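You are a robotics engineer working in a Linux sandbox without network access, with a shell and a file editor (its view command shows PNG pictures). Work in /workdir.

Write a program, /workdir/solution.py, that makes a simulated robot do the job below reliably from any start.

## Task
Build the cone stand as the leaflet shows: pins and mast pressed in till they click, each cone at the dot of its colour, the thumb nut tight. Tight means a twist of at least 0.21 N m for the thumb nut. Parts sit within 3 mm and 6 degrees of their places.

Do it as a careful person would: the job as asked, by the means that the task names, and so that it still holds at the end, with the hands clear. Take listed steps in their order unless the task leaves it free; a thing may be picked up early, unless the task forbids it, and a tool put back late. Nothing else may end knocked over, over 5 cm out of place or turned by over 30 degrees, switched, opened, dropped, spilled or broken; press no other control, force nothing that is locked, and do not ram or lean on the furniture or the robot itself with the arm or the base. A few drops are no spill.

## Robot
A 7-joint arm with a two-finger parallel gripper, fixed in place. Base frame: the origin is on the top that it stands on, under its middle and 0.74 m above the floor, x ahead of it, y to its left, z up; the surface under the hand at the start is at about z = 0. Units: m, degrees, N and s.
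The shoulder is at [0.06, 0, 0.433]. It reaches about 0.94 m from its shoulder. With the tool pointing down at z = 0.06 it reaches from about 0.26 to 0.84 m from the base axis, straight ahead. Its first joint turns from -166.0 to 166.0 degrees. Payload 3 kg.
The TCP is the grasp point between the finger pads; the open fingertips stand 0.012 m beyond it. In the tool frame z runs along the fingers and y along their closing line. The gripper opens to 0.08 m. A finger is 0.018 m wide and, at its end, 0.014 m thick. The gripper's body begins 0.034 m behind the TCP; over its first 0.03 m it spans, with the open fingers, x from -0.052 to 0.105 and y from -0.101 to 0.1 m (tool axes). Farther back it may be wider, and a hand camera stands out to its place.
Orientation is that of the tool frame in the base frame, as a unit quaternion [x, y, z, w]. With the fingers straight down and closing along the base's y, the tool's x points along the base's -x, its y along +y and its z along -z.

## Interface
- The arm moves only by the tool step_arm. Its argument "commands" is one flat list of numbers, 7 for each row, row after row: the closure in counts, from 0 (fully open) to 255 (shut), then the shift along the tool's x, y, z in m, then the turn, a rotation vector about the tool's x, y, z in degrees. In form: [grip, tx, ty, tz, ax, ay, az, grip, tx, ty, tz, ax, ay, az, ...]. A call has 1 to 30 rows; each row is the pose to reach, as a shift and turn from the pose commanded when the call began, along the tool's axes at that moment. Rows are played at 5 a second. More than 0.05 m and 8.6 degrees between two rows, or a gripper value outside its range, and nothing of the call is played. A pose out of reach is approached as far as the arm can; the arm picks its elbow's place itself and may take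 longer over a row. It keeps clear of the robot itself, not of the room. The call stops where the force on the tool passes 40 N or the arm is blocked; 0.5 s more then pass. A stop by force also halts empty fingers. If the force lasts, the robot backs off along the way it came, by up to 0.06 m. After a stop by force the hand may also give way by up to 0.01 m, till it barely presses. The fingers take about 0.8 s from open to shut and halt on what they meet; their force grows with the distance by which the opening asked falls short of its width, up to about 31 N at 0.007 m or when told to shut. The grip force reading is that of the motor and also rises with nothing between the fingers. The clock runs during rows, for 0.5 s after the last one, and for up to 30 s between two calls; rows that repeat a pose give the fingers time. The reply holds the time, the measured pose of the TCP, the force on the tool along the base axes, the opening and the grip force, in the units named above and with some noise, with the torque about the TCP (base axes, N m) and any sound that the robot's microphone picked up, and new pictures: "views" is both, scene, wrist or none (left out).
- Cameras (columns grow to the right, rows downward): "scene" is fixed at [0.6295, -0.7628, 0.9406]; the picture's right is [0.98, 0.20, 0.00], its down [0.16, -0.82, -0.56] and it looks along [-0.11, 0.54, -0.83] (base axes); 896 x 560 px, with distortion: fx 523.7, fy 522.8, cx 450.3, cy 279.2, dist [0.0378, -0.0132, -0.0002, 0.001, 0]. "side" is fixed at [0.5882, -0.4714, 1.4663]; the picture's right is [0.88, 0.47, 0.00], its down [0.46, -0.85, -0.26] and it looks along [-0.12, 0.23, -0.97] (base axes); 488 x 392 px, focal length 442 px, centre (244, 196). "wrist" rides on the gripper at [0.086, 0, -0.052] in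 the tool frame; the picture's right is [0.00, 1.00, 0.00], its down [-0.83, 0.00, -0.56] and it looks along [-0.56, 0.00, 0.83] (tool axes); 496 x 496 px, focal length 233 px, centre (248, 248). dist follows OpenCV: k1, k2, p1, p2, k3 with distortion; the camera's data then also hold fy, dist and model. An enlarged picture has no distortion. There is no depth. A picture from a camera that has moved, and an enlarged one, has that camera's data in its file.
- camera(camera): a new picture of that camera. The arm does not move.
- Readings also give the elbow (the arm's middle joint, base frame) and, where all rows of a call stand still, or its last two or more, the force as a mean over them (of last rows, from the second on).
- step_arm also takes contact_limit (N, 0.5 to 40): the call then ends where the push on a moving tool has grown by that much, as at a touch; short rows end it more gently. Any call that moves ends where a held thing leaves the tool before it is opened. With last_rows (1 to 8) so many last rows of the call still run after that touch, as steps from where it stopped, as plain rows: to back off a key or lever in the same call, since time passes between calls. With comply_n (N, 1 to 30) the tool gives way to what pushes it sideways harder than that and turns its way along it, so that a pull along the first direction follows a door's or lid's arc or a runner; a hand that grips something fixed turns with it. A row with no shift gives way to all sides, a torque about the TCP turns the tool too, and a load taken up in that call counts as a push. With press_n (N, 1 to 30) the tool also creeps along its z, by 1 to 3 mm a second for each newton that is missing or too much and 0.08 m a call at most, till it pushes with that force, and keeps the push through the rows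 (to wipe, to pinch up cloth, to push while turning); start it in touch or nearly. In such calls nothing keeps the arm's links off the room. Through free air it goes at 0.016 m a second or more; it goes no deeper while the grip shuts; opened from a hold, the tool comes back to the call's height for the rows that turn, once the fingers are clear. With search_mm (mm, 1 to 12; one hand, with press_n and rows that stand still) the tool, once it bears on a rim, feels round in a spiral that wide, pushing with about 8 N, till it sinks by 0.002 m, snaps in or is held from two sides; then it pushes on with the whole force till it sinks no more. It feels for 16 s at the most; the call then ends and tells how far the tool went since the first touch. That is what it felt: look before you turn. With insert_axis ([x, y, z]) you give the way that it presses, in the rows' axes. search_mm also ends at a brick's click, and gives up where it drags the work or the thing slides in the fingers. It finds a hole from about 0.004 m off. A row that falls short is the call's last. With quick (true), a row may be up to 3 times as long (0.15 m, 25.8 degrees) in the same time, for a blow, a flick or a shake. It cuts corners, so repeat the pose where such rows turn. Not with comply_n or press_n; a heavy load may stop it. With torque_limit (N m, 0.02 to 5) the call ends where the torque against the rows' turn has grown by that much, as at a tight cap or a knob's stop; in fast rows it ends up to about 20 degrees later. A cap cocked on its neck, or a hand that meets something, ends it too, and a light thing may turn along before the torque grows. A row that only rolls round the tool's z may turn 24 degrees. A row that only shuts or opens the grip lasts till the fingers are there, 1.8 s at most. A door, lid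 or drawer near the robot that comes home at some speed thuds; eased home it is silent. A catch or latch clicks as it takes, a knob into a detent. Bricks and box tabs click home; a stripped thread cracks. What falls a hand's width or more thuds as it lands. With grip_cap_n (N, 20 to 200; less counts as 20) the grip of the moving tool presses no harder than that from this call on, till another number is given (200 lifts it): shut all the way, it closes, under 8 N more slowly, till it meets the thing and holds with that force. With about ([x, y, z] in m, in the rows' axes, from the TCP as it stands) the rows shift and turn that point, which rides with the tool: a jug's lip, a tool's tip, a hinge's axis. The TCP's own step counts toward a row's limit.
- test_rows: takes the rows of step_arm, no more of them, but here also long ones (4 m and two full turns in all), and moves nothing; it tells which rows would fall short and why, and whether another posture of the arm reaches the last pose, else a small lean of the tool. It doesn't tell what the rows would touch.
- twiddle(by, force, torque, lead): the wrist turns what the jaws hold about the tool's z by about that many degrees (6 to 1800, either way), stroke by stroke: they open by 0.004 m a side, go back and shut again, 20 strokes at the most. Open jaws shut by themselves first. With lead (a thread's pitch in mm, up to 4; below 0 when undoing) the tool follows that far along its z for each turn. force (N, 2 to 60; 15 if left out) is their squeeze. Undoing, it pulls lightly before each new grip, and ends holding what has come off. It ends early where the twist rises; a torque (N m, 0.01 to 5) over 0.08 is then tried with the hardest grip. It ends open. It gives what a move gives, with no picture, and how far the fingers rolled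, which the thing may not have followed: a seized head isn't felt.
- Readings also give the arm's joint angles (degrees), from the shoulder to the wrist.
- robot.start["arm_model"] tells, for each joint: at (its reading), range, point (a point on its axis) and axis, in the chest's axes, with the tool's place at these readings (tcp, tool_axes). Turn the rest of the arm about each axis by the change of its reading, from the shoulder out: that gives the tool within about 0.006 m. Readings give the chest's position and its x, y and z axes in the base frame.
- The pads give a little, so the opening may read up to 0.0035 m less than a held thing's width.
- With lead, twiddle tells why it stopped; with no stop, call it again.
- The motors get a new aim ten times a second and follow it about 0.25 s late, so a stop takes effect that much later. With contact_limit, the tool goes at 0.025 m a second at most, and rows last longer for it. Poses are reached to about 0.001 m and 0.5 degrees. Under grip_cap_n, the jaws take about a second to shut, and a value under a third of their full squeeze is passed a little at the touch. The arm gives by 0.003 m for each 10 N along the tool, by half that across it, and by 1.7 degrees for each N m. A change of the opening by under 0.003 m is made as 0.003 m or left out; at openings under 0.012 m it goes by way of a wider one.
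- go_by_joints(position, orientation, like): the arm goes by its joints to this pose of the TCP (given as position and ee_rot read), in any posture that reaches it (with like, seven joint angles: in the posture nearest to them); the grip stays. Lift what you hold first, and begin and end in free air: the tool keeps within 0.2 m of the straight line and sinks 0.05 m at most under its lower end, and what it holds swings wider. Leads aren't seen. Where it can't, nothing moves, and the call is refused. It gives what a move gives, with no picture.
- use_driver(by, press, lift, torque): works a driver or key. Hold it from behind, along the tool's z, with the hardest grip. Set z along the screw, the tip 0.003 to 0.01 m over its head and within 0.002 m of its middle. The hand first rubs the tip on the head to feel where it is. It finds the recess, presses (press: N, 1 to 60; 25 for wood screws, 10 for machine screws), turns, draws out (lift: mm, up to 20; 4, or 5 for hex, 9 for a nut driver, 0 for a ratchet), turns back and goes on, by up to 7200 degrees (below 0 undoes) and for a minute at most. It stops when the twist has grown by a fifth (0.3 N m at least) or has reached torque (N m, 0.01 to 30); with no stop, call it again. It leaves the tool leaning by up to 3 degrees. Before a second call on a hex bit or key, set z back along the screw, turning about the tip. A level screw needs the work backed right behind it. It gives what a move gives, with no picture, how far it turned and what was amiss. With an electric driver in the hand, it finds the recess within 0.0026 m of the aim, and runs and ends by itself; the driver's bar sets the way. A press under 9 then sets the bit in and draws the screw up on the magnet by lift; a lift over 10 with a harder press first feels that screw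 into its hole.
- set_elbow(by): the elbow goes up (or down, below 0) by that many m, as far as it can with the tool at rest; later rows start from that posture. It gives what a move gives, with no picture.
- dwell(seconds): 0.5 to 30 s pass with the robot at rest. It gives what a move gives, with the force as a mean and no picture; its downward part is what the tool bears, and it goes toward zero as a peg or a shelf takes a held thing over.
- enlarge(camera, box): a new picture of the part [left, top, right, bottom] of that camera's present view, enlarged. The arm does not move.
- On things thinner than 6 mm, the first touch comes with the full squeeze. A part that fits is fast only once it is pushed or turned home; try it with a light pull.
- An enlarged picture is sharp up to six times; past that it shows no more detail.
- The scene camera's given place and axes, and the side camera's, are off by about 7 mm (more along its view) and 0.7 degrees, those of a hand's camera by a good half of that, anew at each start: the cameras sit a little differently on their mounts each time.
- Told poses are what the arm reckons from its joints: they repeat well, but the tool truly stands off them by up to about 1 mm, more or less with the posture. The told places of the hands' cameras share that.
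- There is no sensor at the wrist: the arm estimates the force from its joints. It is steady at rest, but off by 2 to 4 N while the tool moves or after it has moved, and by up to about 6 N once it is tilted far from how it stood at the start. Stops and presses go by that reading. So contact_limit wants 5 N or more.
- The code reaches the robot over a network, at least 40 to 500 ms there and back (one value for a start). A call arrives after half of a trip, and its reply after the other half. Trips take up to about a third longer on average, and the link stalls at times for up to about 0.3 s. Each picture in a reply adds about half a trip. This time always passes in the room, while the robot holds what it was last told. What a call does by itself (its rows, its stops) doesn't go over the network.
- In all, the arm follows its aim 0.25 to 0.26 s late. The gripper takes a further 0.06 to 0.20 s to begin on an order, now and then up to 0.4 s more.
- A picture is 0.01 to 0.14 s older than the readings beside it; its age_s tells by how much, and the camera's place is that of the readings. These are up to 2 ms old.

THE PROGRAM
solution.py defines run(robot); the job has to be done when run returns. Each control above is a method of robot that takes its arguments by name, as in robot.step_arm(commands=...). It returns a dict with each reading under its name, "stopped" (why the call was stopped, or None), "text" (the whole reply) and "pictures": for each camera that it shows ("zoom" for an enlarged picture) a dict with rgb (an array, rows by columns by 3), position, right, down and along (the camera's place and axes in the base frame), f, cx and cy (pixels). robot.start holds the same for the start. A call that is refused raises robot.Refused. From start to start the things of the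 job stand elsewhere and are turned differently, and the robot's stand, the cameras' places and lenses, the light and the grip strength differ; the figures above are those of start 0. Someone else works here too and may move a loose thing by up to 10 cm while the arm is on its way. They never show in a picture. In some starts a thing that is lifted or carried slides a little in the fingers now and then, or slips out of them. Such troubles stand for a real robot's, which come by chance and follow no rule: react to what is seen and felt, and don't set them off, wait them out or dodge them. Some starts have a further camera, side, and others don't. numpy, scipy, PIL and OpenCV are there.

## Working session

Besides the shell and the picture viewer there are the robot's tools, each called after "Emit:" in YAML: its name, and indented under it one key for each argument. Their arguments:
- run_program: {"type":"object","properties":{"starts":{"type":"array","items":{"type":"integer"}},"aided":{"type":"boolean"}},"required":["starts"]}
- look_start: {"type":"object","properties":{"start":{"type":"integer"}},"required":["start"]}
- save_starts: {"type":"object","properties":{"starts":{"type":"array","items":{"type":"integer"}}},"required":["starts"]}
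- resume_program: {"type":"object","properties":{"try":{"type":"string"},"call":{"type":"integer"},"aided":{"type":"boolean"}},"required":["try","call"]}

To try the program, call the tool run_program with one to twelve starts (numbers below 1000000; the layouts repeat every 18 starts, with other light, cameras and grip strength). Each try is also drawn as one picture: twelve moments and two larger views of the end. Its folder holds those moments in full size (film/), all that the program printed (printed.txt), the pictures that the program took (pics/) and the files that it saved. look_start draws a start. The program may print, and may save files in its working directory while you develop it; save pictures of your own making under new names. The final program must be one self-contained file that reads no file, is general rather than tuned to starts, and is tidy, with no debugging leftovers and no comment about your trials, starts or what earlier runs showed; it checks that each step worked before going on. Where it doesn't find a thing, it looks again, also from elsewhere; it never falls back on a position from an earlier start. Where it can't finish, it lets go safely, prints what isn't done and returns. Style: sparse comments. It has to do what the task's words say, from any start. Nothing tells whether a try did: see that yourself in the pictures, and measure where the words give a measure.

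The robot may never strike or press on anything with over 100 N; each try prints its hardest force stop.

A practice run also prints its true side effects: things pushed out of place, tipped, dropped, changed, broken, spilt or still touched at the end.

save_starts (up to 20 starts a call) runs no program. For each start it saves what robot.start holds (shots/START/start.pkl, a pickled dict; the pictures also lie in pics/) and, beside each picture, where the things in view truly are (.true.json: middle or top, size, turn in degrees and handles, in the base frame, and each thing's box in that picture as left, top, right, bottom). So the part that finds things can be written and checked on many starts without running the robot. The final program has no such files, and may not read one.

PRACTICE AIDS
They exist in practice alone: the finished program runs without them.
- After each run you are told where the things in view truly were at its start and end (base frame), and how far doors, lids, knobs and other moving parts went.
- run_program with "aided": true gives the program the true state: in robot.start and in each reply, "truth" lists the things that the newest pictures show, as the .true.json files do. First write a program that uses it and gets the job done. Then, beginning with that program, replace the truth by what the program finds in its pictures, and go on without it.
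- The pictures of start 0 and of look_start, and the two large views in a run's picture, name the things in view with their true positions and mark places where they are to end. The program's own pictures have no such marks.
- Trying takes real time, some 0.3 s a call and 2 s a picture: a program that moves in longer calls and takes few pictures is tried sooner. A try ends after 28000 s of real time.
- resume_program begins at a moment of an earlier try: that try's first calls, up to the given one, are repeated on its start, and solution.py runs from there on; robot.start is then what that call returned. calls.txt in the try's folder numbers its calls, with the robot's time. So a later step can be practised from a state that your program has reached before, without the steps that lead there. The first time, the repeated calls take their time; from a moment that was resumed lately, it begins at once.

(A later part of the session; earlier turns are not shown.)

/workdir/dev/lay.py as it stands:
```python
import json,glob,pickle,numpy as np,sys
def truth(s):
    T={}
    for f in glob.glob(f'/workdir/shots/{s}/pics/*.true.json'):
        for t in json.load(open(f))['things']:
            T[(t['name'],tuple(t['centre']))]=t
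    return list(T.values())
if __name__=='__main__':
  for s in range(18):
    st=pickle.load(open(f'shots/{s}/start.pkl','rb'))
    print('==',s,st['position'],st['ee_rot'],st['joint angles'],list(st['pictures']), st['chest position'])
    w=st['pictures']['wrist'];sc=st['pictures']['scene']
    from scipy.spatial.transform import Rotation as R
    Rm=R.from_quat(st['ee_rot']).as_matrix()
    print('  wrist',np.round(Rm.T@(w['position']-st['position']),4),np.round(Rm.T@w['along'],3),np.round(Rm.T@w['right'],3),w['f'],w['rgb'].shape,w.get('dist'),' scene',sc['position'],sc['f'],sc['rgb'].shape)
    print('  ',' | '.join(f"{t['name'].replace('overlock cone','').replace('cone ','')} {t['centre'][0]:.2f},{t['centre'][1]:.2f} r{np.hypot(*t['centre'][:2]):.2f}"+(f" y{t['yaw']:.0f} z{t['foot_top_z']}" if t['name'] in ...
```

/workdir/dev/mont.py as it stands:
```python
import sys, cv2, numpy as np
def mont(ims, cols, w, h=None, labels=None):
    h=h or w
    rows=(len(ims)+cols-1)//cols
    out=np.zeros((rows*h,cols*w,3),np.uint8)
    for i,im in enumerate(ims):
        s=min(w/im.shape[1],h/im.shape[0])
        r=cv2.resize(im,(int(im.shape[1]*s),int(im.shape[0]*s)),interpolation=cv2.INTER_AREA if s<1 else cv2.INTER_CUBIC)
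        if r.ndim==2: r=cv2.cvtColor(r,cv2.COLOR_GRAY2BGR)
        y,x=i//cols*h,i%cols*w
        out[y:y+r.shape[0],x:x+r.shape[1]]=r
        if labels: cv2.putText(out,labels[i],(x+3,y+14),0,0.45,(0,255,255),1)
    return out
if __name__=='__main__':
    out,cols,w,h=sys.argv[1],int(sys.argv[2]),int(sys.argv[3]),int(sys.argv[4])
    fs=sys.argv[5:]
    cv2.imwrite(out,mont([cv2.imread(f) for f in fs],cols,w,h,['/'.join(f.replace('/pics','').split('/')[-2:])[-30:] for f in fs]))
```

```bash
cd /workdir; cat > /tmp/a.py <<'E'
import sys; sys.path.insert(0,'dev')
from lay import *
import cv2
for s in [0,18,1,19,2,20,3,21,39,13,31,49,1003,14,5000,17,77777]:
    st=pickle.load(open(f'shots/{s}/start.pkl','rb'))
    print(s,s%18,st['position'],list(st['pictures']),st['pictures']['scene']['position'],[ (t['centre'][:2],t['yaw']) for t in truth(s) if t['name'] in('cone stand base','red overlock cone')])
for i in (1,11,12,13): print(cv2.imread(f'runs/001_start0/pics/{i:03d}_zoom.png').shape, open(f'runs/001_start0/pics/{i:03d}_zoom.json').read())
E
python /tmp/a.py;  python dev/mont.py v/c.png 4 488 392 shots/{2,3,6,9,10,12,13,16,15,5,4,11}/pics/000_side.png
```

```text
0 0 [0.3814, -0.3357, 0.2769] ['scene', 'wrist', 'side'] [ 0.6295 -0.7628  0.9406] [([0.5, -0.174], -44.0), ([0.789, -0.464], -37.0)]
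18 0 [0.4248, 0.2325, 0.293] ['scene', 'wrist', 'side'] [ 0.8239 -1.4764  1.254 ] [([0.499, -0.174], -44.0), ([0.788, -0.464], -37.0)]
1 1 [0.4835, 0.0408, 0.3169] ['scene', 'wrist', 'side'] [ 1.4559 -0.2861  0.8848] [([0.509, 0.335], 13.0), ([0.816, 0.346], 142.0)]
19 1 [0.4462, -0.0335, 0.3326] ['scene', 'wrist', 'side'] [0.9909 0.0252 0.9799] [([0.509, 0.335], 13.0), ([0.816, 0.346], 142.0)]
2 2 [0.5417, 0.0141, 0.2764] ['scene', 'wrist', 'side'] [ 1.4622 -0.4543  0.7954] [([0.491, 0.487], 83.0), ([0.829, 0.244], -68.0)]
20 2 [0.483, 0.0465, 0.2885] ['scene', 'wrist', 'side'] [ 1.0974 -0.274   0.7627] [([0.491, 0.487], 83.0), ([0.829, 0.244], -68.0)]
3 3 [0.1889, -0.4778, 0.2862] ['scene', 'wrist', 'side'] [-0.3402 -1.1187  0.8205] [([0.24, -0.492], -87.0), ([0.188, -0.849], 105.0)]
21 3 [0.3935, -0.3225, 0.3211] ['scene', 'wrist', 'side'] [-0.2887 -0.9815  0.9716] [([0.24, -0.492], -87.0), ([0.188, -0.849], 105.0)]
39 3 [0.3055, -0.3415, 0.3663] ['scene', 'wrist', 'side'] [-0.179  -1.1217  0.9025] [([0.24, -0.492], -87.0), ([0.188, -0.849], 105.0)]
13 13 [0.0936, -0.4764, 0.3105] ['scene', 'wrist', 'side'] [-0.0127 -0.9773  0.9435] [([0.275, -0.4], -90.0), ([0.328, -0.803], 63.0)]
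31 13 [0.1571, -0.4673, 0.2876] ['scene', 'wrist', 'side'] [0.4165 0.2066 0.9231] [([0.275, -0.4], -90.0), ([0.328, -0.803], 63.0)]
49 13 [0.482, -0.0515, 0.2907] ['scene', 'wrist', 'side'] [-0.18   -0.9742  0.8715] [([0.275, -0.4], -90.0), ([0.328, -0.803], 63.0)]
1003 13 [0.2337, -0.425, 0.2771] ['scene', 'wrist', 'side'] [-0.015  -1.0376  0.8936] [([0.275, -0.4], -90.0), ([0.328, -0.803], 63.0)]
14 14 [0.4762, 0.2947, 0.2994] ['scene', 'wrist', 'side'] [ 1.3993 -0.4775  0.7757] [([0.538, 0.283], 1.0), ([0.885, 0.273], -121.0)]
5000 14 [0.4407, 0.1005, 0.3204] ['scene', 'wrist', 'side'] [ 1.2102 -0.0975  1.1899] [([0.538, 0.283], 1.0), ([0.885, 0.273], -121.0)]
17 17 [0.2412, 0.3976, 0.3112] ['scene', 'wrist', 'side'] [ 1.2051 -0.442   0.6762] [([0.49, 0.372], -86.0), ([0.877, 0.134], -110.0)]
77777 17 [0.217, 0.4266, 0.2939] ['scene', 'wrist', 'side'] [ 1.6115 -0.3044  0.8971] [([0.49, 0.372], -86.0), ([0.877, 0.134], -110.0)]
(563, 896, 3) {"position": [0.6295, -0.7628, 0.9406], "right": [0.9803, 0.1973, 0.0], "down": [0.1641, -0.8151, -0.5556], "along": [-0.1096, 0.5446, -0.8315], "f": 1054.9, "cx": 61.3, "cy": 229.8, "age_s": 0.072}
(563, 896, 3) {"position": [0.6295, -0.7628, 0.9406], "right": [0.9803, 0.1973, 0.0], "down": [0.1641, -0.8151, -0.5556], "along": [-0.1096, 0.5446, -0.8315], "f": 8431.7, "cx": 90.9, "cy": 1034.4, "age_s": 0.093}
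(496, 496, 3) {"position": [0.2949, -0.3366, 0.3282], "right": [0.0008, 1.0, 0.0002], "down": [0.8269, -0.0008, 0.5623], "along": [0.5623, -0.0004, -0.827], "f": 1446.6, "cx": 669.6, "cy": 669.6, "age_s": 0.066}
(496, 496, 3) {"position": [0.2949, -0.3366, 0.3282], "right": [0.0008, 1.0, 0.0002], "down": [0.827, -0.0008, 0.5623], "along": [0.5623, -0.0004, -0.827], "f": 609.1, "cx": 47.0, "cy": 543.0, "age_s": 0.075}
```

View /workdir/v/c.png

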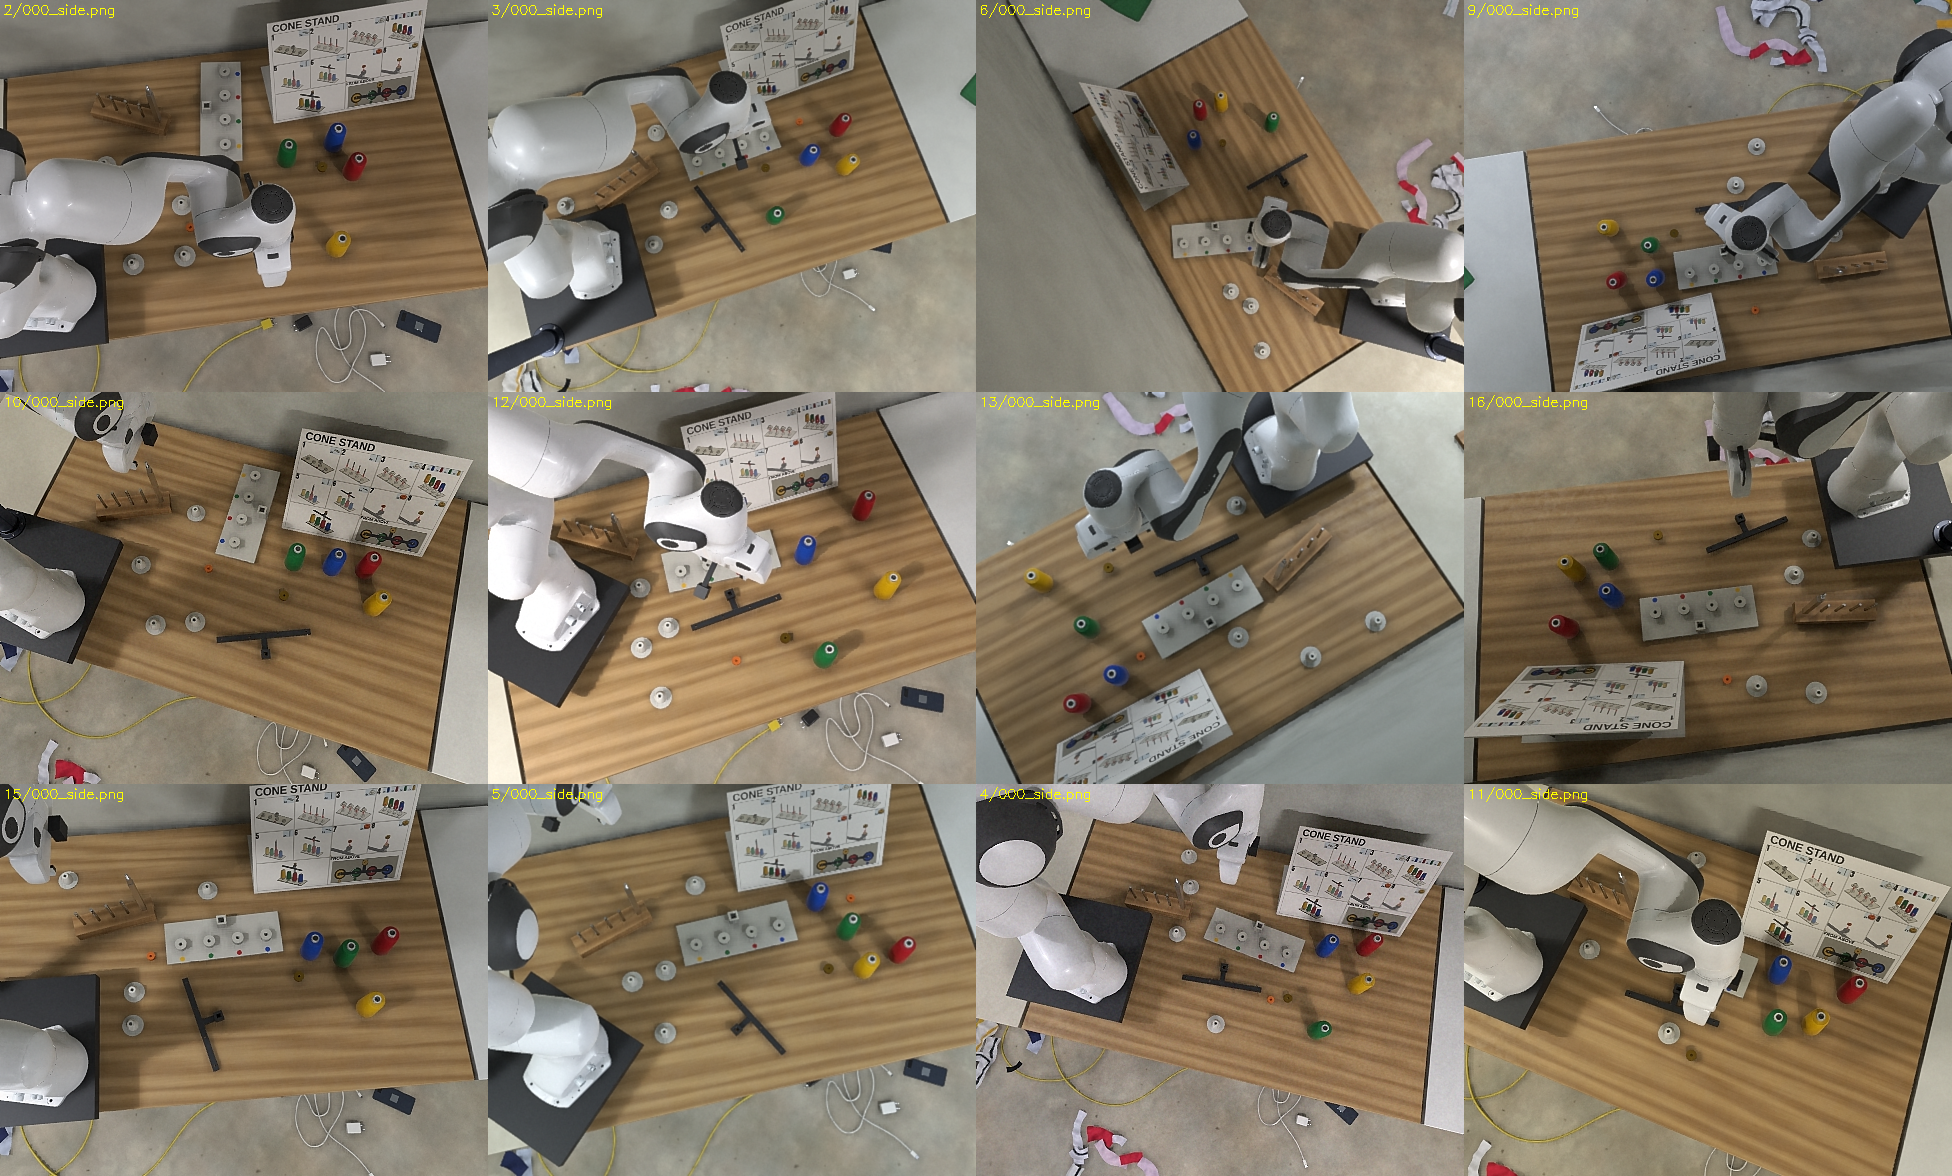

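```bash
cd /workdir
cat > solution.py <<'E'
import numpy as np, time, os, pickle
from scipy.spatial.transform import Rotation as Ro
DOWN=np.diag([-1.,1,-1])
def Rz(a): return Ro.from_euler('z',a,degrees=True).as_matrix()
def Ry(a): return Ro.from_euler('y',a,degrees=True).as_matrix()
def run(robot):
    print(os.getcwd(), os.listdir('.'), os.cpu_count())
    st={'r':robot.start}
    st['p']=np.array(robot.start['position']); st['R']=Ro.from_quat(robot.start['ee_rot']).as_matrix()
    def go(p,R,g=0,**k):
        d=st['R'].T@(np.array(p)-st['p']); w=Ro.from_matrix(st['R'].T@R).as_rotvec(degrees=True)
        n=int(max(np.linalg.norm(d)/0.04,np.linalg.norm(w)/8))+1
        rows=[]
        for i in range(1,n+1): rows+=[g,*(d*i/n),*(w*i/n)]
        t=time.time()
        r=robot.step_arm(commands=[float(x) for x in rows],**k)
        st['p']=np.array(p);st['R']=R
        print('real',round(time.time()-t,2),'n',n,'err',np.round((np.array(r['position'])-p)*1000,1),np.round(Ro.from_matrix(R.T@Ro.from_quat(r['ee_rot']).as_matrix()).as_rotvec(degrees=True),2),r['joint angles'],r['stopped'])
        return r
    def zoom(cam,pt,half):
        c=robot.start['pictures'][cam]; d=np.array(pt)-c['position']
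        u=c['cx']+c['f']*(d@c['right'])/(d@c['along']); v=c['cy']+c['f']*(d@c['down'])/(d@c['along'])
        t=time.time()
        r=robot.enlarge(camera=cam,box=[int(u-half*1.6),int(v-half),int(u+half*1.6),int(v+half)]); print('zoom',time.time()-t)
    r=go([0.5,-0.33,0.2],Rz(10)@DOWN,views='wrist'); print(r['text'],list(r))
    zoom('scene',[0.5,-0.33,0.33],110)
    c=robot.start['pictures']['scene']
    Rx=lambda a:Ro.from_euler('x',a,degrees=True).as_matrix()
    r=go([0.5,-0.36,0.25],Rz(15)@Rx(-50)@DOWN); zoom('scene',[0.5,-0.30,0.32],110); zoom('scene',[0.5,-0.33,0.27],55)
    r=go([0.5,-0.36,0.25],Rz(15)@Rx(-50)@DOWN@Rz(90)); zoom('scene',[0.5,-0.30,0.32],110); zoom('scene',[0.5,-0.33,0.27],55)
    r=go([0.5,-0.36,0.25],Rz(15)@Rx(-50)@DOWN@Rz(90),g=255,views='wrist'); zoom('scene',[0.5,-0.33,0.27],55)
    print(r['text'])
    r=robot.enlarge(camera='wrist',box=[198,310,298,410]); print(r['text'],list(r))
    r=go([0.45,-0.2,0.5],DOWN@Ry(34),views='wrist')
    r=go([0.45,0.0,0.5],DOWN@Ry(34),views='both')
    r=go([0.5,-0.3,0.5],Rz(-30)@DOWN@Ry(10),views='both')
    r=robot.test_rows(commands=[0,0,0,0.1,0,0,0, 0,-0.5,0,0.3,0,0,0]); print(r)
    r=robot.set_elbow(by=-0.1); print(r['text'])
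    t=time.time()
    r=robot.go_by_joints(position=[0.4,0,0.4],orientation=[0,1,0,0],like=[0,0,0,120,0,60,0]); print(r['text'],time.time()-t)
    r=robot.dwell(seconds=1); print(r['text'])
E
```

```text
(no output)
```

Emit:
run_program:
  starts: [0]
  aided: true

```text
start 0: the program ran to its end; ended at 29 s after 18 calls; force stops 0; side effects: none; picture: runs/004_start0/film.png
truly, at the start (base frame, m): cone stand base middle [0.5, -0.174, 0.019], turned -44.0 degrees; cone seat middle [0.279, -0.028, 0.014], turned -78.0 degrees; yellow overlock cone middle [0.626, -0.557, 0.055], turned 34.0 degrees; cone seat middle [0.18, 0.202, 0.014], turned -174.0 degrees; green overlock cone middle [0.536, -0.428, 0.055], turned -159.0 degrees; cone seat middle [0.432, 0.24, 0.014], turned 64.0 degrees; red overlock cone middle [0.789, -0.464, 0.055], turned -37.0 degrees; cone seat middle [0.526, -0.019, 0.014], turned 66.0 degrees; blue overlock cone middle [0.62, -0.37, 0.055], turned -144.0 degrees; thread guide middle [0.384, -0.244, 0.01], turned -40.0 degrees; thick washer middle [0.377, -0.422, 0.004], turned -84.0 degrees; spool pin middle [0.279, 0.124, 0.055], turned -45.0 degrees; spool pin middle [0.308, 0.096, 0.055], turned -45.0 degrees; spool pin middle [0.336, 0.067, 0.055], turned -45.0 degrees; spool pin middle [0.364, 0.039, 0.055], turned -45.0 degrees; square mast middle [0.396, 0.007, 0.115], turned -45.0 degrees
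truly, at the end (base frame, m): cone stand base middle [0.5, -0.174, 0.019], turned -44.0 degrees; cone seat middle [0.279, -0.028, 0.014], turned -78.0 degrees; yellow overlock cone middle [0.626, -0.557, 0.055], turned 34.0 degrees; cone seat middle [0.18, 0.202, 0.014], turned -174.0 degrees; green overlock cone middle [0.536, -0.428, 0.055], turned -159.0 degrees; cone seat middle [0.432, 0.24, 0.014], turned 64.0 degrees; red overlock cone middle [0.789, -0.464, 0.055], turned -37.0 degrees; cone seat middle [0.526, -0.019, 0.014], turned 66.0 degrees; blue overlock cone middle [0.62, -0.37, 0.055], turned -144.0 degrees; thread guide middle [0.384, -0.244, 0.01], turned -40.0 degrees; thick washer middle [0.377, -0.422, 0.004], turned -84.0 degrees; spool pin middle [0.279, 0.124, 0.055], turned -45.0 degrees; spool pin middle [0.308, 0.096, 0.055], turned -45.0 degrees; spool pin middle [0.336, 0.067, 0.055], turned -45.0 degrees; spool pin middle [0.364, 0.039, 0.055], turned -45.0 degrees; square mast middle [0.396, 0.007, 0.115], turned -45.0 degrees
': 0, 'foot_top_z': [0.0, 0.028]}, {'name': 'red overlock cone', 'centre': [0.789, -0.464, 0.055], 'size': [0.054, 0.051, 0.11], 'yaw': -37.0, 'tilt': 0, 'foot_top_z': [0.0, 0.11]}, {'name': 'cone seat', 'centre': [0.526, -0.019, 0.014], 'size': [0.056, 0.053, 0.028], 'yaw': 66.0, 'tilt': 0, 'foot_top_z': [0.0, 0.028]}, {'name': 'blue overlock cone', 'centre': [0.62, -0.37, 0.055], 'size': [0.054, 0.051, 0.11], 'yaw': -144.0, 'tilt': 0, 'foot_top_z': [0.0, 0.11]}, {'name': 'thread guide', 'centre': [0.384, -0.244, 0.01], 'size': [0.26, 0.072, 0.02], 'yaw': -40.0, 'tilt': 0, 'foot_top_z': [0.0, 0.02]}, {'name': 'thick washer', 'centre': [0.377, -0.422, 0.004], 'size': [0.022, 0.021, 0.008], 'yaw': -84.0, 'tilt':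 0, 'foot_top_z': [0.0, 0.008]}, {'name': 'spool pin', 'centre': [0.279, 0.124, 0.055], 'size': [0.008, 0.008, 0.1], 'yaw': -45.0, 'tilt': 0, 'foot_top_z': [0.005, 0.105]}, {'name': 'spool pin', 'centre': [0.364, 0.039, 0.055], 'size': [0.008, 0.008, 0.1], 'yaw': -45.0, 'tilt': 0, 'foot_top_z': [0.005, 0.105]}, {'name': 'square mast', 'centre': [0.396, 0.007, 0.115], 'size': [0.014, 0.014, 0.219], 'yaw': -45.0, 'tilt': 0, 'foot_top_z': [0.005, 0.224]}, {'name': 'thumb nut', 'centre': [0.443, -0.47, 0.007], 'size': [0.028, 0.027, 0.014], 'yaw': -51.0, 'tilt': 0, 'foot_top_z': [0.0, 0.014]}], 'pictures': {}}
clock: 23.3
position: [0.5003, -0.2997, 0.5003]
ee_rot: [0.257, 0.963, 0.022, -0.083]
wrist_force: [0.6, 0.8, -0.6]
wrist_torque: [-0.05, -0.07, -0.15]
opening: 0.08
grip_force: 0.0
joint angles: [-99.2, 73.3, 114.1, 99.0, -61.8, 117.7, 39.8]
elbow: [0.088, -0.3009, 0.5563]
chest position: [0.0001, -0.0001, 0.4331]
chest axes: [[1.0, 0.0, 0.0], [0.0, 1.0, 0.0], [0.0, 0.0, 1.0]]
clock: 27.2
position: [0.4001, 0.0004, 0.3999]
ee_rot: [0.0, 1.0, 0.0, 0.0]
wrist_force: [1.2, 0.3, -0.4]
wrist_torque: [0.14, 0.03, -0.07]
opening: 0.08
grip_force: 0.1
joint angles: [-15.7, -37.1, 15.4, 157.2, 10.7, 59.3, -8.9]
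elbow: [-0.057, 0.0561, 0.7329]
chest position: [0.0001, -0.0001, 0.4331]
chest axes: [[1.0, 0.0, 0.0], [0.0, 1.0, 0.0], [0.0, 0.0, 1.0]] 2.0458710193634033
clock: 28.9
position: [0.4001, 0.0004, 0.4]
ee_rot: [0.0, 1.0, 0.0, 0.0]
wrist_force: [0.8, 0.4, -0.6]
mean force: [1.09, 0.34, -0.49]
wrist_torque: [0.12, -0.03, -0.08]
opening: 0.08
grip_force: 0.0
joint angles: [-15.7, -37.1, 15.5, 157.2, 10.7, 59.4, -8.9]
elbow: [-0.056, 0.0558, 0.7331]
chest position: [0.0001, -0.0001, 0.4331]
chest axes: [[1.0, 0.0, 0.0], [0.0, 1.0, 0.0], [0.0, 0.0, 1.0]]
```

```bash
cd /workdir; cut -c1-700 runs/002_start0/printed.txt; ls runs/002_start0/pics/*.png
```

```text
cut: runs/002_start0/printed.txt: No such file or directory
ls: cannot access 'runs/002_start0/pics/*.png': No such file or directory
```

```bash
cd /workdir; R=runs/004_start0; cut -c1-420 $R/printed.txt | head -48 | grep -v -e ^chest -e ^elbow -e ^ee_; ls $R/pics/*.png; python dev/mont.py v/a.png 2 896 563 $(ls $R/pics/*zoom.png | head -6)
```

```text
/workdir/runs/004_start0 ['.link', 'solution.py', 'printed.txt', 'pics'] 2
real 1.14 n 4 err [ 0.6 -0.5  0.3] [-0.14  0.33  0.13] [-39.1, 22.2, 2.2, 126.9, -1.9, 31.2, -45.4] None
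clock: 1.4
position: [0.5006, -0.3305, 0.2003]
wrist_force: [0.0, 1.8, 0.6]
wrist_torque: [-0.2, 0.01, 0.01]
opening: 0.08
grip_force: 0.1
joint angles: [-39.1, 22.2, 2.2, 126.9, -1.9, 31.2, -45.4]
joints allow a turn about the tool's z of: [200.0, -200.0]
zoom 0.8150532245635986
real 1.18 n 7 err [ 0.1  0.2 -0.2] [ 0.21  0.11 -0.15] [19.8, 30.8, -59.8, 128.7, -106.0, 9.0, 61.3] None
zoom 0.7421925067901611
zoom 0.7079496383666992
real 2.55 n 12 err [ 0.4  0.3 -0.6] [ 0.09 -0.02 -0.01] [-108.8, 52.9, 76.6, 136.5, -124.5, 70.1, 118.6] None
zoom 1.065873146057129
zoom 0.7662646770477295
real 1.74 n 1 err [-0.2 -0.6  0.4] [ 0.05 -0.04 -0.09] [-109.1, 52.8, 76.7, 136.5, -124.5, 69.9, 118.4] None
zoom 0.7509517669677734
clock: 11.8
position: [0.4998, -0.3606, 0.2504]
wrist_force: [2.3, -1.4, -0.8]
mean force: [1.36, -1.22, -1.26]
wrist_torque: [0.04, -0.15, -0.31]
opening: 0.0
grip_force: 22.5
joint angles: [-109.1, 52.8, 76.7, 136.5, -124.5, 69.9, 118.4]
joints allow a turn about the tool's z of: [20.0, -340.0]
4.96 times; it has an f, cx and cy of its own ['stopped', 'text', '4.96 times; it has an f, cx and cy of its own', 'truth', 'pictures']
real 2.65 n 14 err [ 0.  -0.3  0.1] [0.22 0.08 0.07] [-98.8, 46.5, 102.9, 103.7, -38.6, 123.2, 11.7] None
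real 2.08 n 6 err [-0.1 -0.5 -0.3] [0.33 0.08 0.1 ] [-90.0, 40.8, 108.6, 113.0, -21.7, 113.9, 31.4] None
real 2.51 n 8 err [0.3 0.5 0.6] [ 0.05 -0.15 -0.22] [-108.8, 48.5, 101.8, 101.6, -42.5, 99.7, 27.9] None
{'stopped': None, 'text': 'would fall short: row 2 (row 2: the arm is stretched; short by 0.24 m and 0.0 degrees; no clear posture reaches the last pose from here)', 'would fall short': 'row 2 (row 2: the arm is stretched; short by 0.24 m and 0.0 degrees; no clear posture reaches the last pose from here)', 'truth': [{'name': 'cone stand base', 'centre': [0.5, -0.174, 0.019], 'size': [0.32, 0.12, 0.038], 'yaw': -44.0,
clock: 23.3
position: [0.5003, -0.2997, 0.5003]
wrist_force: [0.6, 0.8, -0.6]
wrist_torque: [-0.05, -0.07, -0.15]
opening: 0.08
grip_force: 0.0
runs/004_start0/pics/000_scene.png
runs/004_start0/pics/000_side.png
runs/004_start0/pics/000_wrist.png
runs/004_start0/pics/001_wrist.png
runs/004_start0/pics/002_zoom.png
runs/004_start0/pics/004_zoom.png
runs/004_start0/pics/005_zoom.png
runs/004_start0/pics/008_zoom.png
runs/004_start0/pics/009_zoom.png
runs/004_start0/pics/010_wrist.png
runs/004_start0/pics/011_zoom.png
runs/004_start0/pics/012_zoom.png
runs/004_start0/pics/013_wrist.png
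runs/004_start0/pics/015_scene.png
runs/004_start0/pics/015_wrist.png
runs/004_start0/pics/016_scene.png
runs/004_start0/pics/016_wrist.png
```

View /workdir/v/a.png

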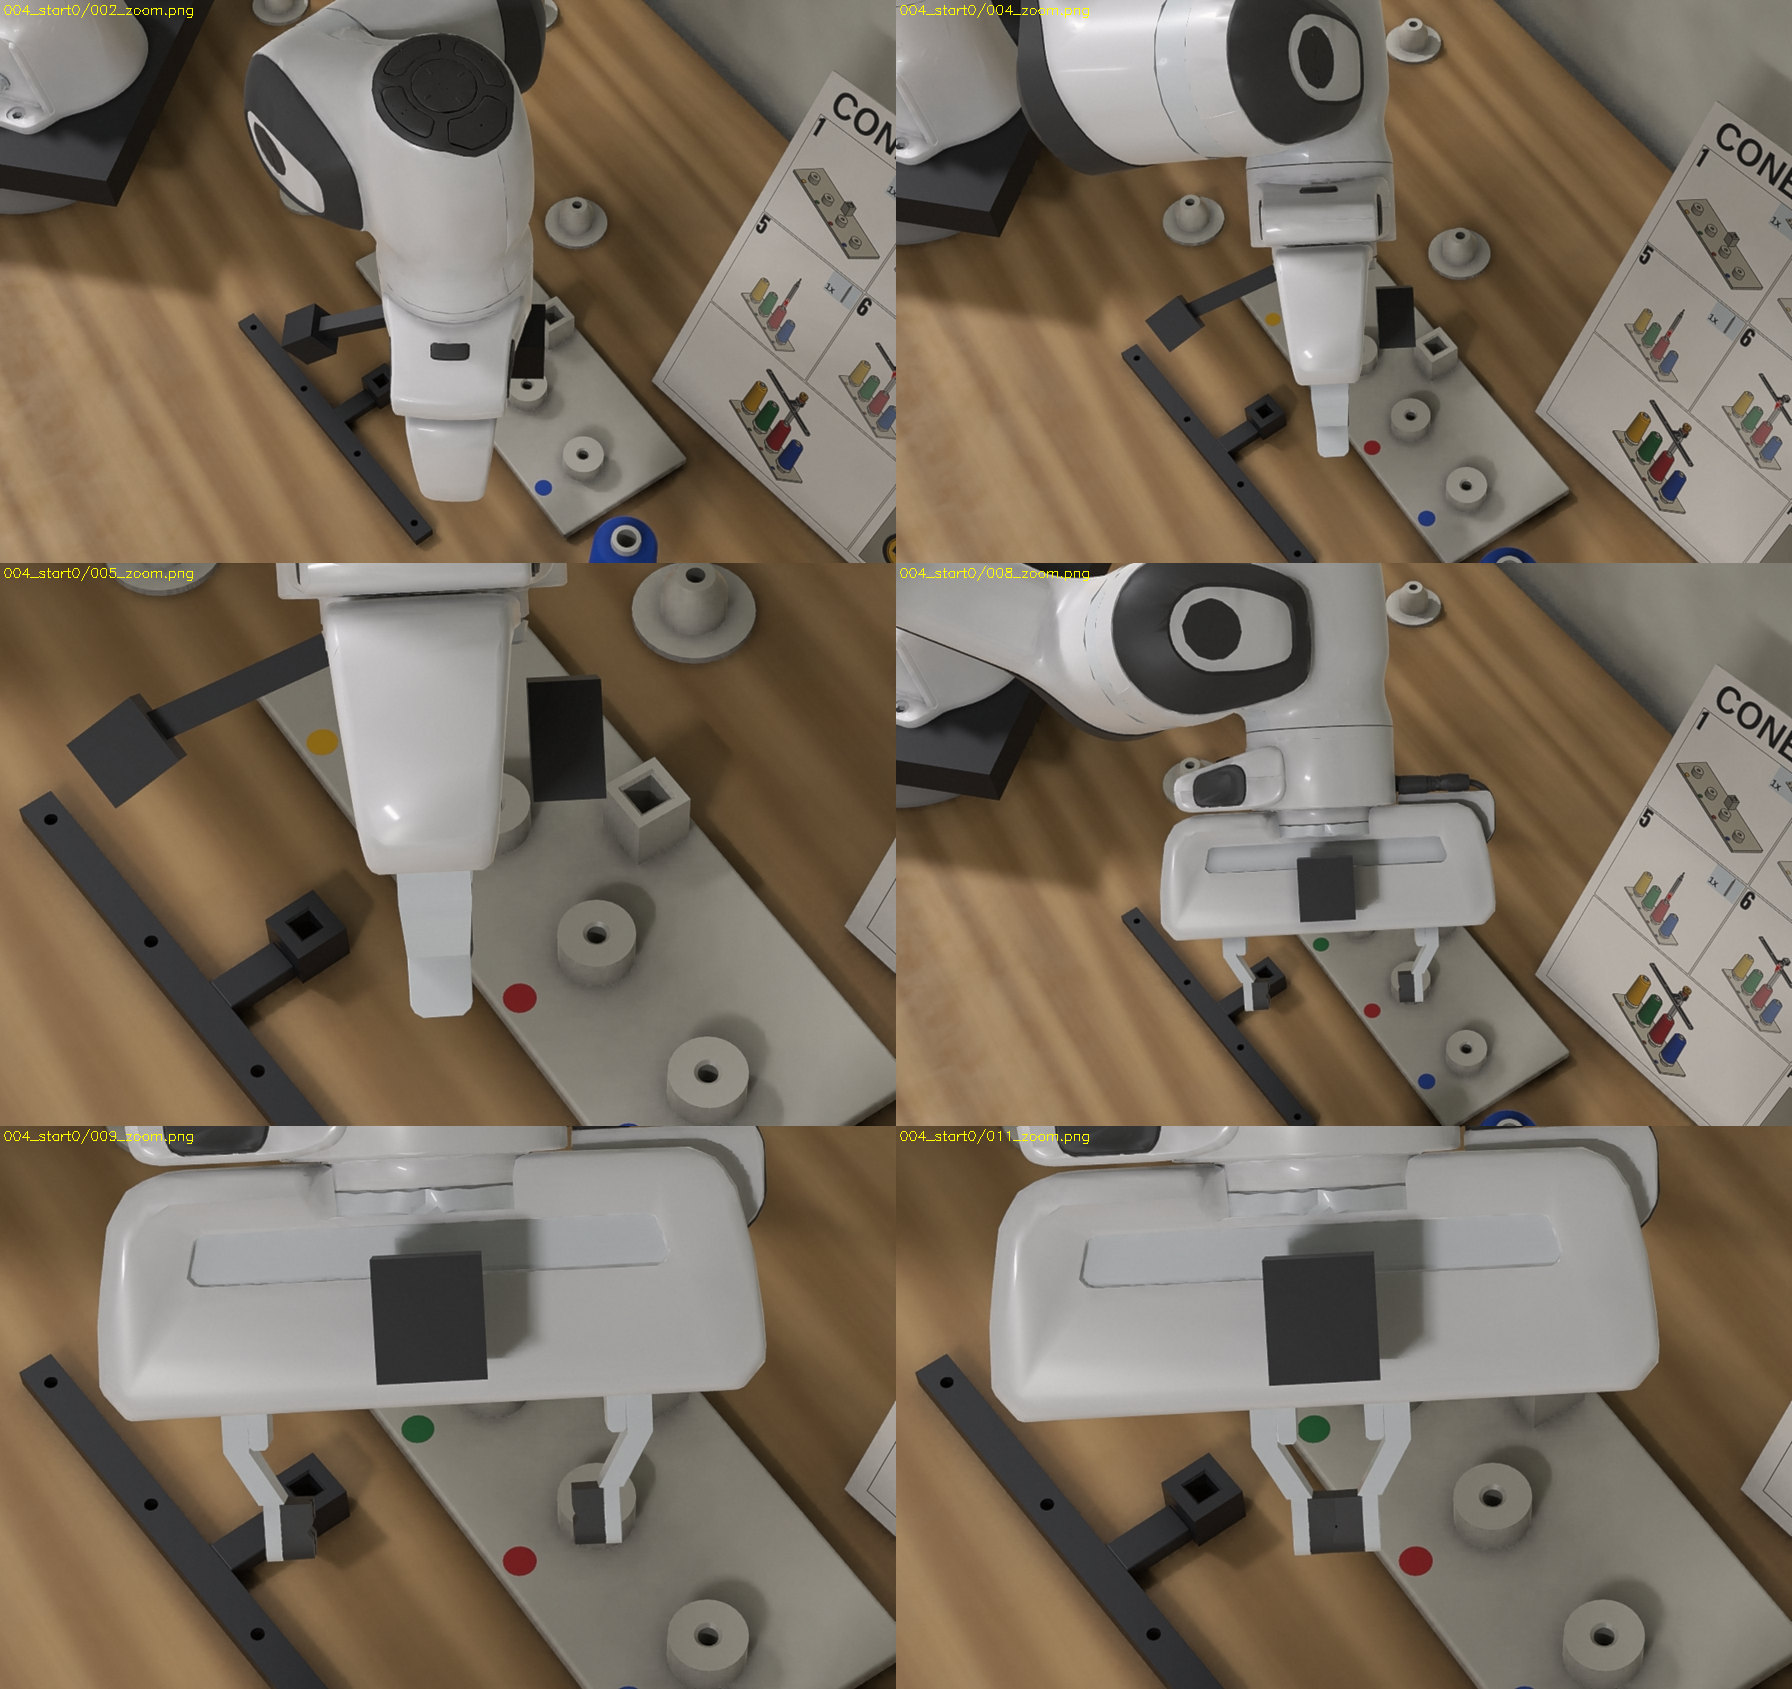

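```bash
cd /workdir; R=runs/004_start0/pics; python dev/mont.py v/a.png 3 496 496 $R/001_wrist.png $R/010_wrist.png $R/012_zoom.png $R/013_wrist.png $R/015_wrist.png $R/016_wrist.png;  python dev/mont.py v/b.png 2 896 560 shots/{13,31,49,1003}/pics/000_scene.png
```

```text
(no output)
```

View /workdir/v/a.png

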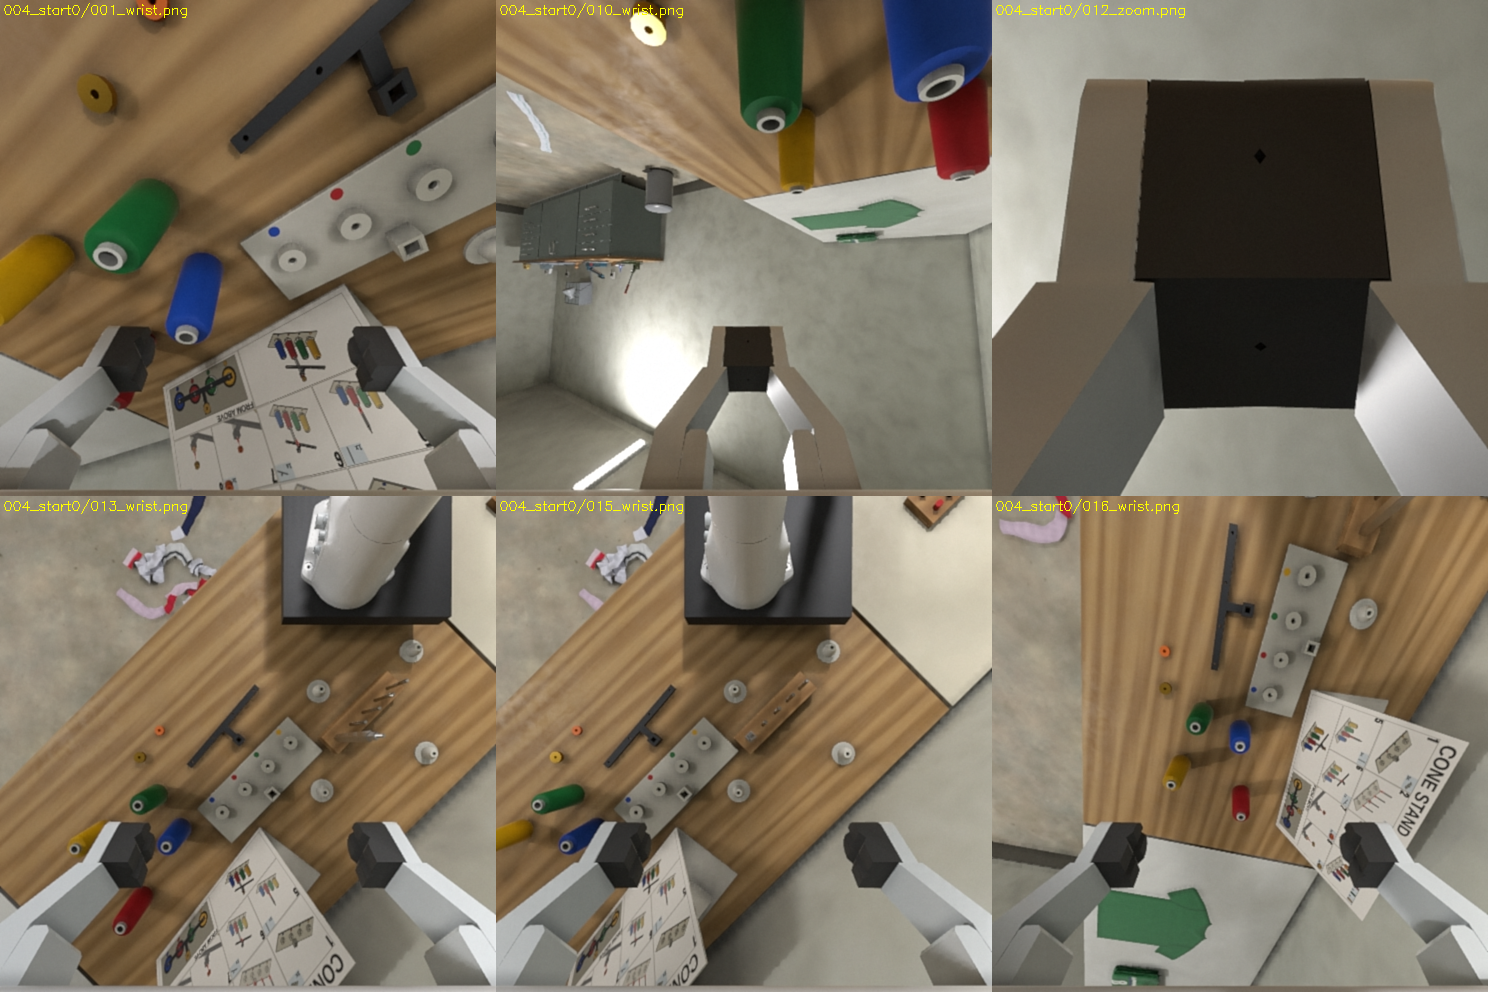

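View /workdir/v/b.png

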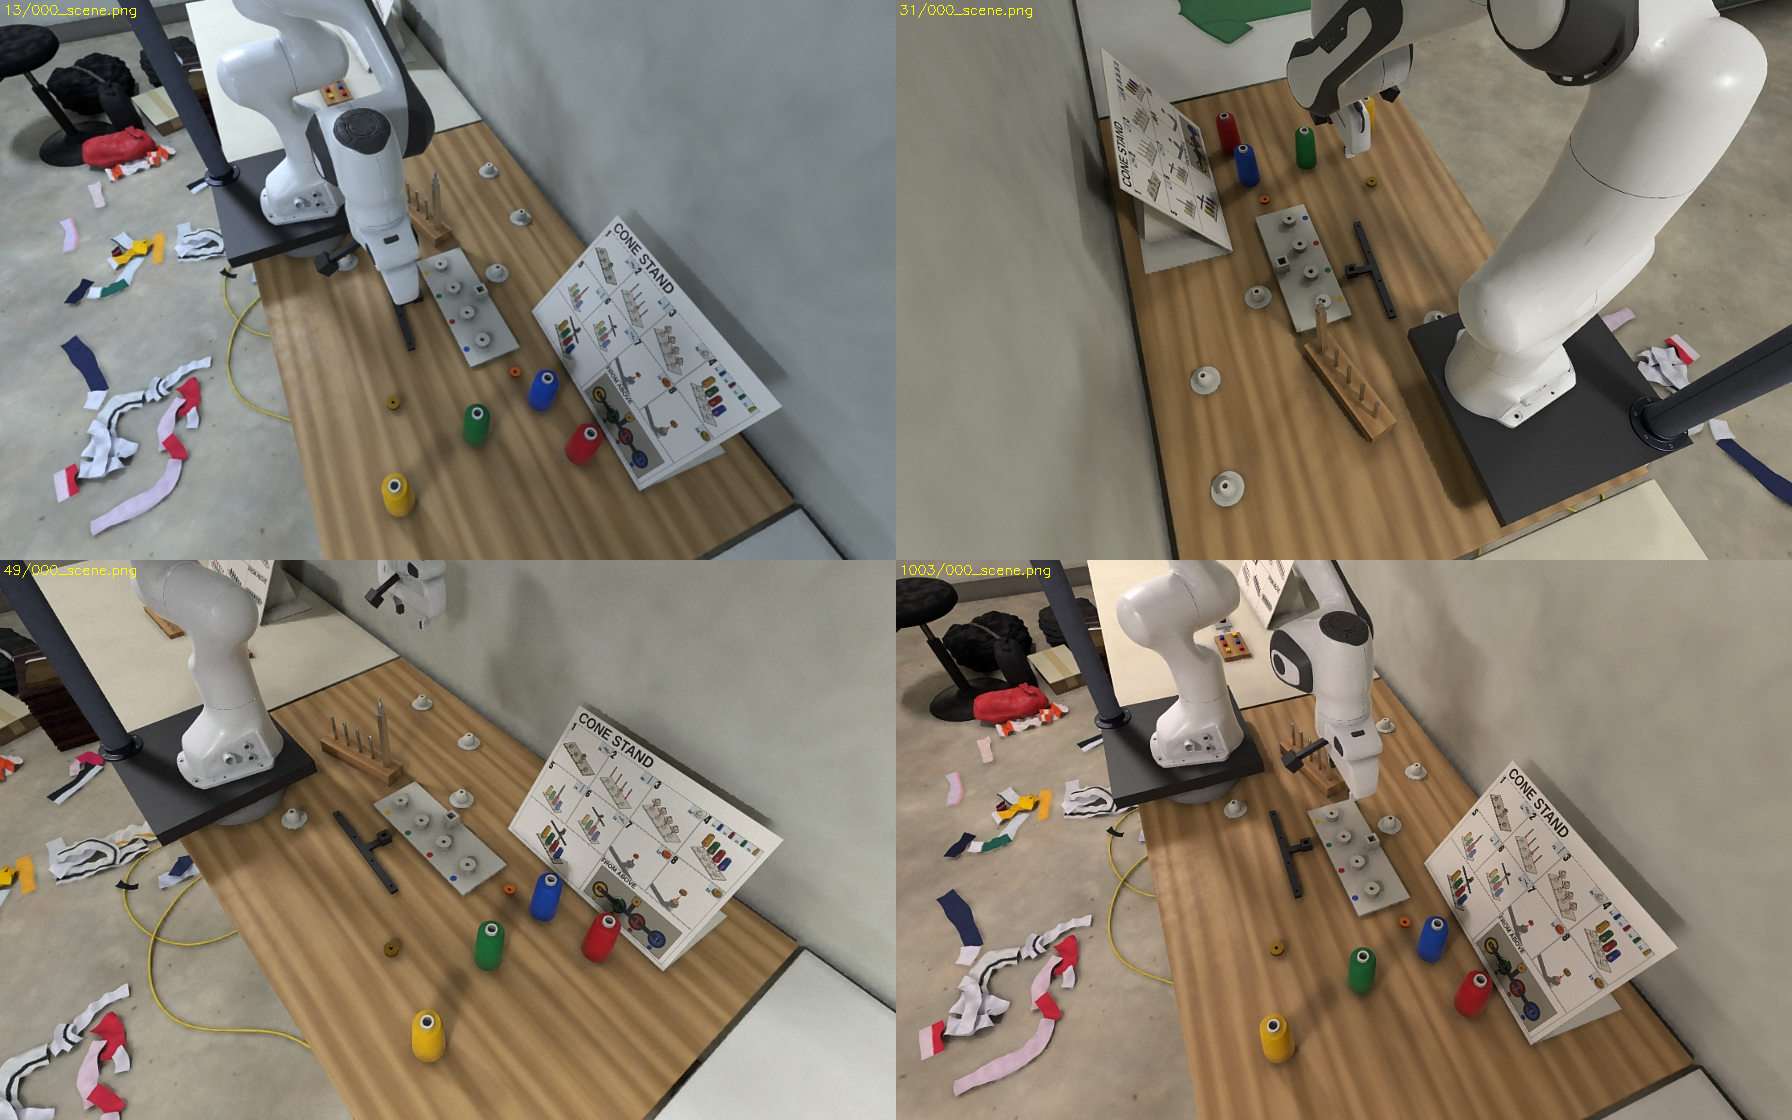

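```bash
cd /workdir; cat > dev/tri.py <<'E'
import json,numpy as np,cv2
np.set_printoptions(precision=4,suppress=True,linewidth=150)
def ray(f,u,v):
    c=json.load(open(f))
    K=np.array([[c['f'],0,c['cx']],[0,c.get('fy',c['f']),c['cy']],[0,0,1]])
    x,y=cv2.undistortPoints(np.array([[[u,v]]],float),K,np.array(c.get('dist',[0]*5),float))[0,0]
    d=x*np.array(c['right'])+y*np.array(c['down'])+np.array(c['along'])
    return np.array(c['position']),d/np.linalg.norm(d)
def tri(obs):
    A=np.zeros((3,3));b=np.zeros(3);rs=[ray(*o) for o in obs]
    for o,d in rs:
        M=np.eye(3)-np.outer(d,d);A+=M;b+=M@o
    p=np.linalg.solve(A,b)
    return p,max(np.linalg.norm(np.cross(p-o,d)) for o,d in rs)
def onz(f,u,v,z):
    o,d=ray(f,u,v);return o+d*(z-o[2])/d[2]
E
cat > /tmp/a.py <<'E'
import sys; sys.path.insert(0,'dev')
from tri import *
F=[f'shots/{s}/pics/000_scene.json' for s in (13,31,49,1003)]
off=[(0,0),(896,0),(0,560),(896,560)]
P={'leafTL':[(616,214),(1119,203),(581,704),(1513,759)],'leafTR':[(782,405),(1101,47),(783,839),(1678,946)],'leafBL':[(532,312),(1232,249),(508,828),(1424,863)],'leafBR':[(640,490),None,(662,970),(1532,1045)],
'stand back R':[(725,451),None,(728,917),(1621,1009)],'tableBL':[(481,121),None,(399,658),(1380,676)],'tableBR':[(794,498),None,(798,941),(1694,1057)],
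'plate FR':[None,(1409,329),(313,759),(1263,762)],'plate BR':[(227,257),None,(158,836),(1114,801)],'plate BL':[None,(1504,525),None,None],'pole':[(222,175),(1657,427),(121,746),(1112,720)]}
Q={}
for k,v in P.items():
    o=[(F[i],p[0]-off[i][0],p[1]-off[i][1]) for i,p in enumerate(v) if p]
    if len(o)>1: Q[k]=tri(o)[0];print(k,*tri(o))
    else: print(k,onz(*o[0],0.1))
print(np.linalg.norm(Q['leafTL']-Q['leafTR']),np.linalg.norm(Q['leafTL']-Q['leafBL']),np.linalg.norm(Q['leafBR']-Q['leafBL']))
print('standback L',onz(F[1],1145-896,273,0),'front edge',onz(F[2],310,1045-560,0),onz(F[2],190,850-560,0))
R='runs/004_start0/pics/'
for a,b in [((282,618),(685,618)),((451,617),(852,617)),((283,624),(687,624)),((445,624),(848,624))]:
    print(tri([(R+'013_wrist.json',a[0],a[1]-496),(R+'015_wrist.json',b[0]-496,b[1]-496)]))
for s in [0,1,2,3,4,5,6,7,8,9,10,11,12,13,14,15,16,17,18,19,20,21,31,39,49,1003,5000,77777]:
    c=json.load(open(f'shots/{s}/pics/000_scene.json'));print(s,c.get('model'),c.get('dist'),end='; ')
E
python /tmp/a.py
```

```text
leafTL [ 0.579  -0.4719  0.2454] 0.018039979661680857
leafTR [ 0.5461 -0.9071  0.2568] 0.017771740203821988
leafBL [ 0.413  -0.4811  0.003 ] 0.02209721725968393
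leafBR [ 0.3793 -0.9029  0.0243] 0.019997834568004514
stand back R [ 0.5517 -0.9141  0.0415] 0.018916415970775168
tableBL [0.5806 0.1417 0.075 ] 0.023947945926095112
tableBR [ 0.5956 -1.0201  0.0493] 0.020186892721207692
plate FR [ 0.155  -0.1154  0.1085] 0.015088605139111817
plate BR [-0.1873 -0.147   0.126 ] 0.014766246590465108
plate BL [0.1721 0.2141 0.1   ]
pole [-0.154   0.1806  0.0997] 0.02216704194270012
0.43664267924205535 0.29390532984507356 0.42362339916771646
standback L [ 0.612  -0.4926  0.    ] front edge [-0.1699 -0.6017  0.    ] [-0.1595 -0.0735  0.    ]
(array([ 0.1394, -0.1298,  0.0926]), np.float64(0.00020946534371078158))
(array([0.1433, 0.2207, 0.1033]), np.float64(6.995265503113756e-05))
(array([ 0.1494, -0.1269,  0.0872]), np.float64(0.00020796122420662716))
(array([0.1526, 0.217 , 0.0929]), np.float64(8.537340183496504e-05))
0 radial [0.0378, -0.0132, -0.0002, 0.001, 0]; 1 radial [0.0378, -0.0132, -0.0002, 0.001, 0]; 2 radial [0.0378, -0.0132, -0.0002, 0.001, 0]; 3 radial [0.0378, -0.0132, -0.0002, 0.001, 0]; 4 radial [0.0378, -0.0132, -0.0002, 0.001, 0]; 5 radial [0.0378, -0.0132, -0.0002, 0.001, 0]; 6 radial [0.0378, -0.0132, -0.0002, 0.001, 0]; 7 radial [0.0378, -0.0132, -0.0002, 0.001, 0]; 8 radial [0.0378, -0.0132, -0.0002, 0.001, 0]; 9 radial [0.0378, -0.0132, -0.0002, 0.001, 0]; 10 radial [0.0378, -0.0132, -0.0002, 0.001, 0]; 11 radial [0.0378, -0.0132, -0.0002, 0.001, 0]; 12 radial [0.0378, -0.0132, -0.0002, 0.001, 0]; 13 radial [0.0378, -0.0132, -0.0002, 0.001, 0]; 14 radial [0.0378, -0.0132, -0.0002, 0.001, 0]; 15 radial [0.0378, -0.0132, -0.0002, 0.001, 0]; 16 radial [0.0378, -0.0132, -0.0002, 0.001, 0]; 17 radial [0.0378, -0.0132, -0.0002, 0.001, 0]; 18 radial [0.0378, -0.0132, -0.0002, 0.001, 0]; 19 radial [0.0378, -0.0132, -0.0002, 0.001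, 0]; 20 radial [0.0378, -0.0132, -0.0002, 0.001, 0]; 21 radial [0.0378, -0.0132, -0.0002, 0.001, 0]; 31 radial [0.0378, -0.0132, -0.0002, 0.001, 0]; 39 radial [0.0378, -0.0132, -0.0002, 0.001, 0]; 49 radial [0.0378, -0.0132, -0.0002, 0.001, 0]; 1003 radial [0.0378, -0.0132, -0.0002, 0.001, 0]; 5000 radial [0.0378, -0.0132, -0.0002, 0.001, 0]; 77777 radial [0.0378, -0.0132, -0.0002, 0.001, 0]; 
```

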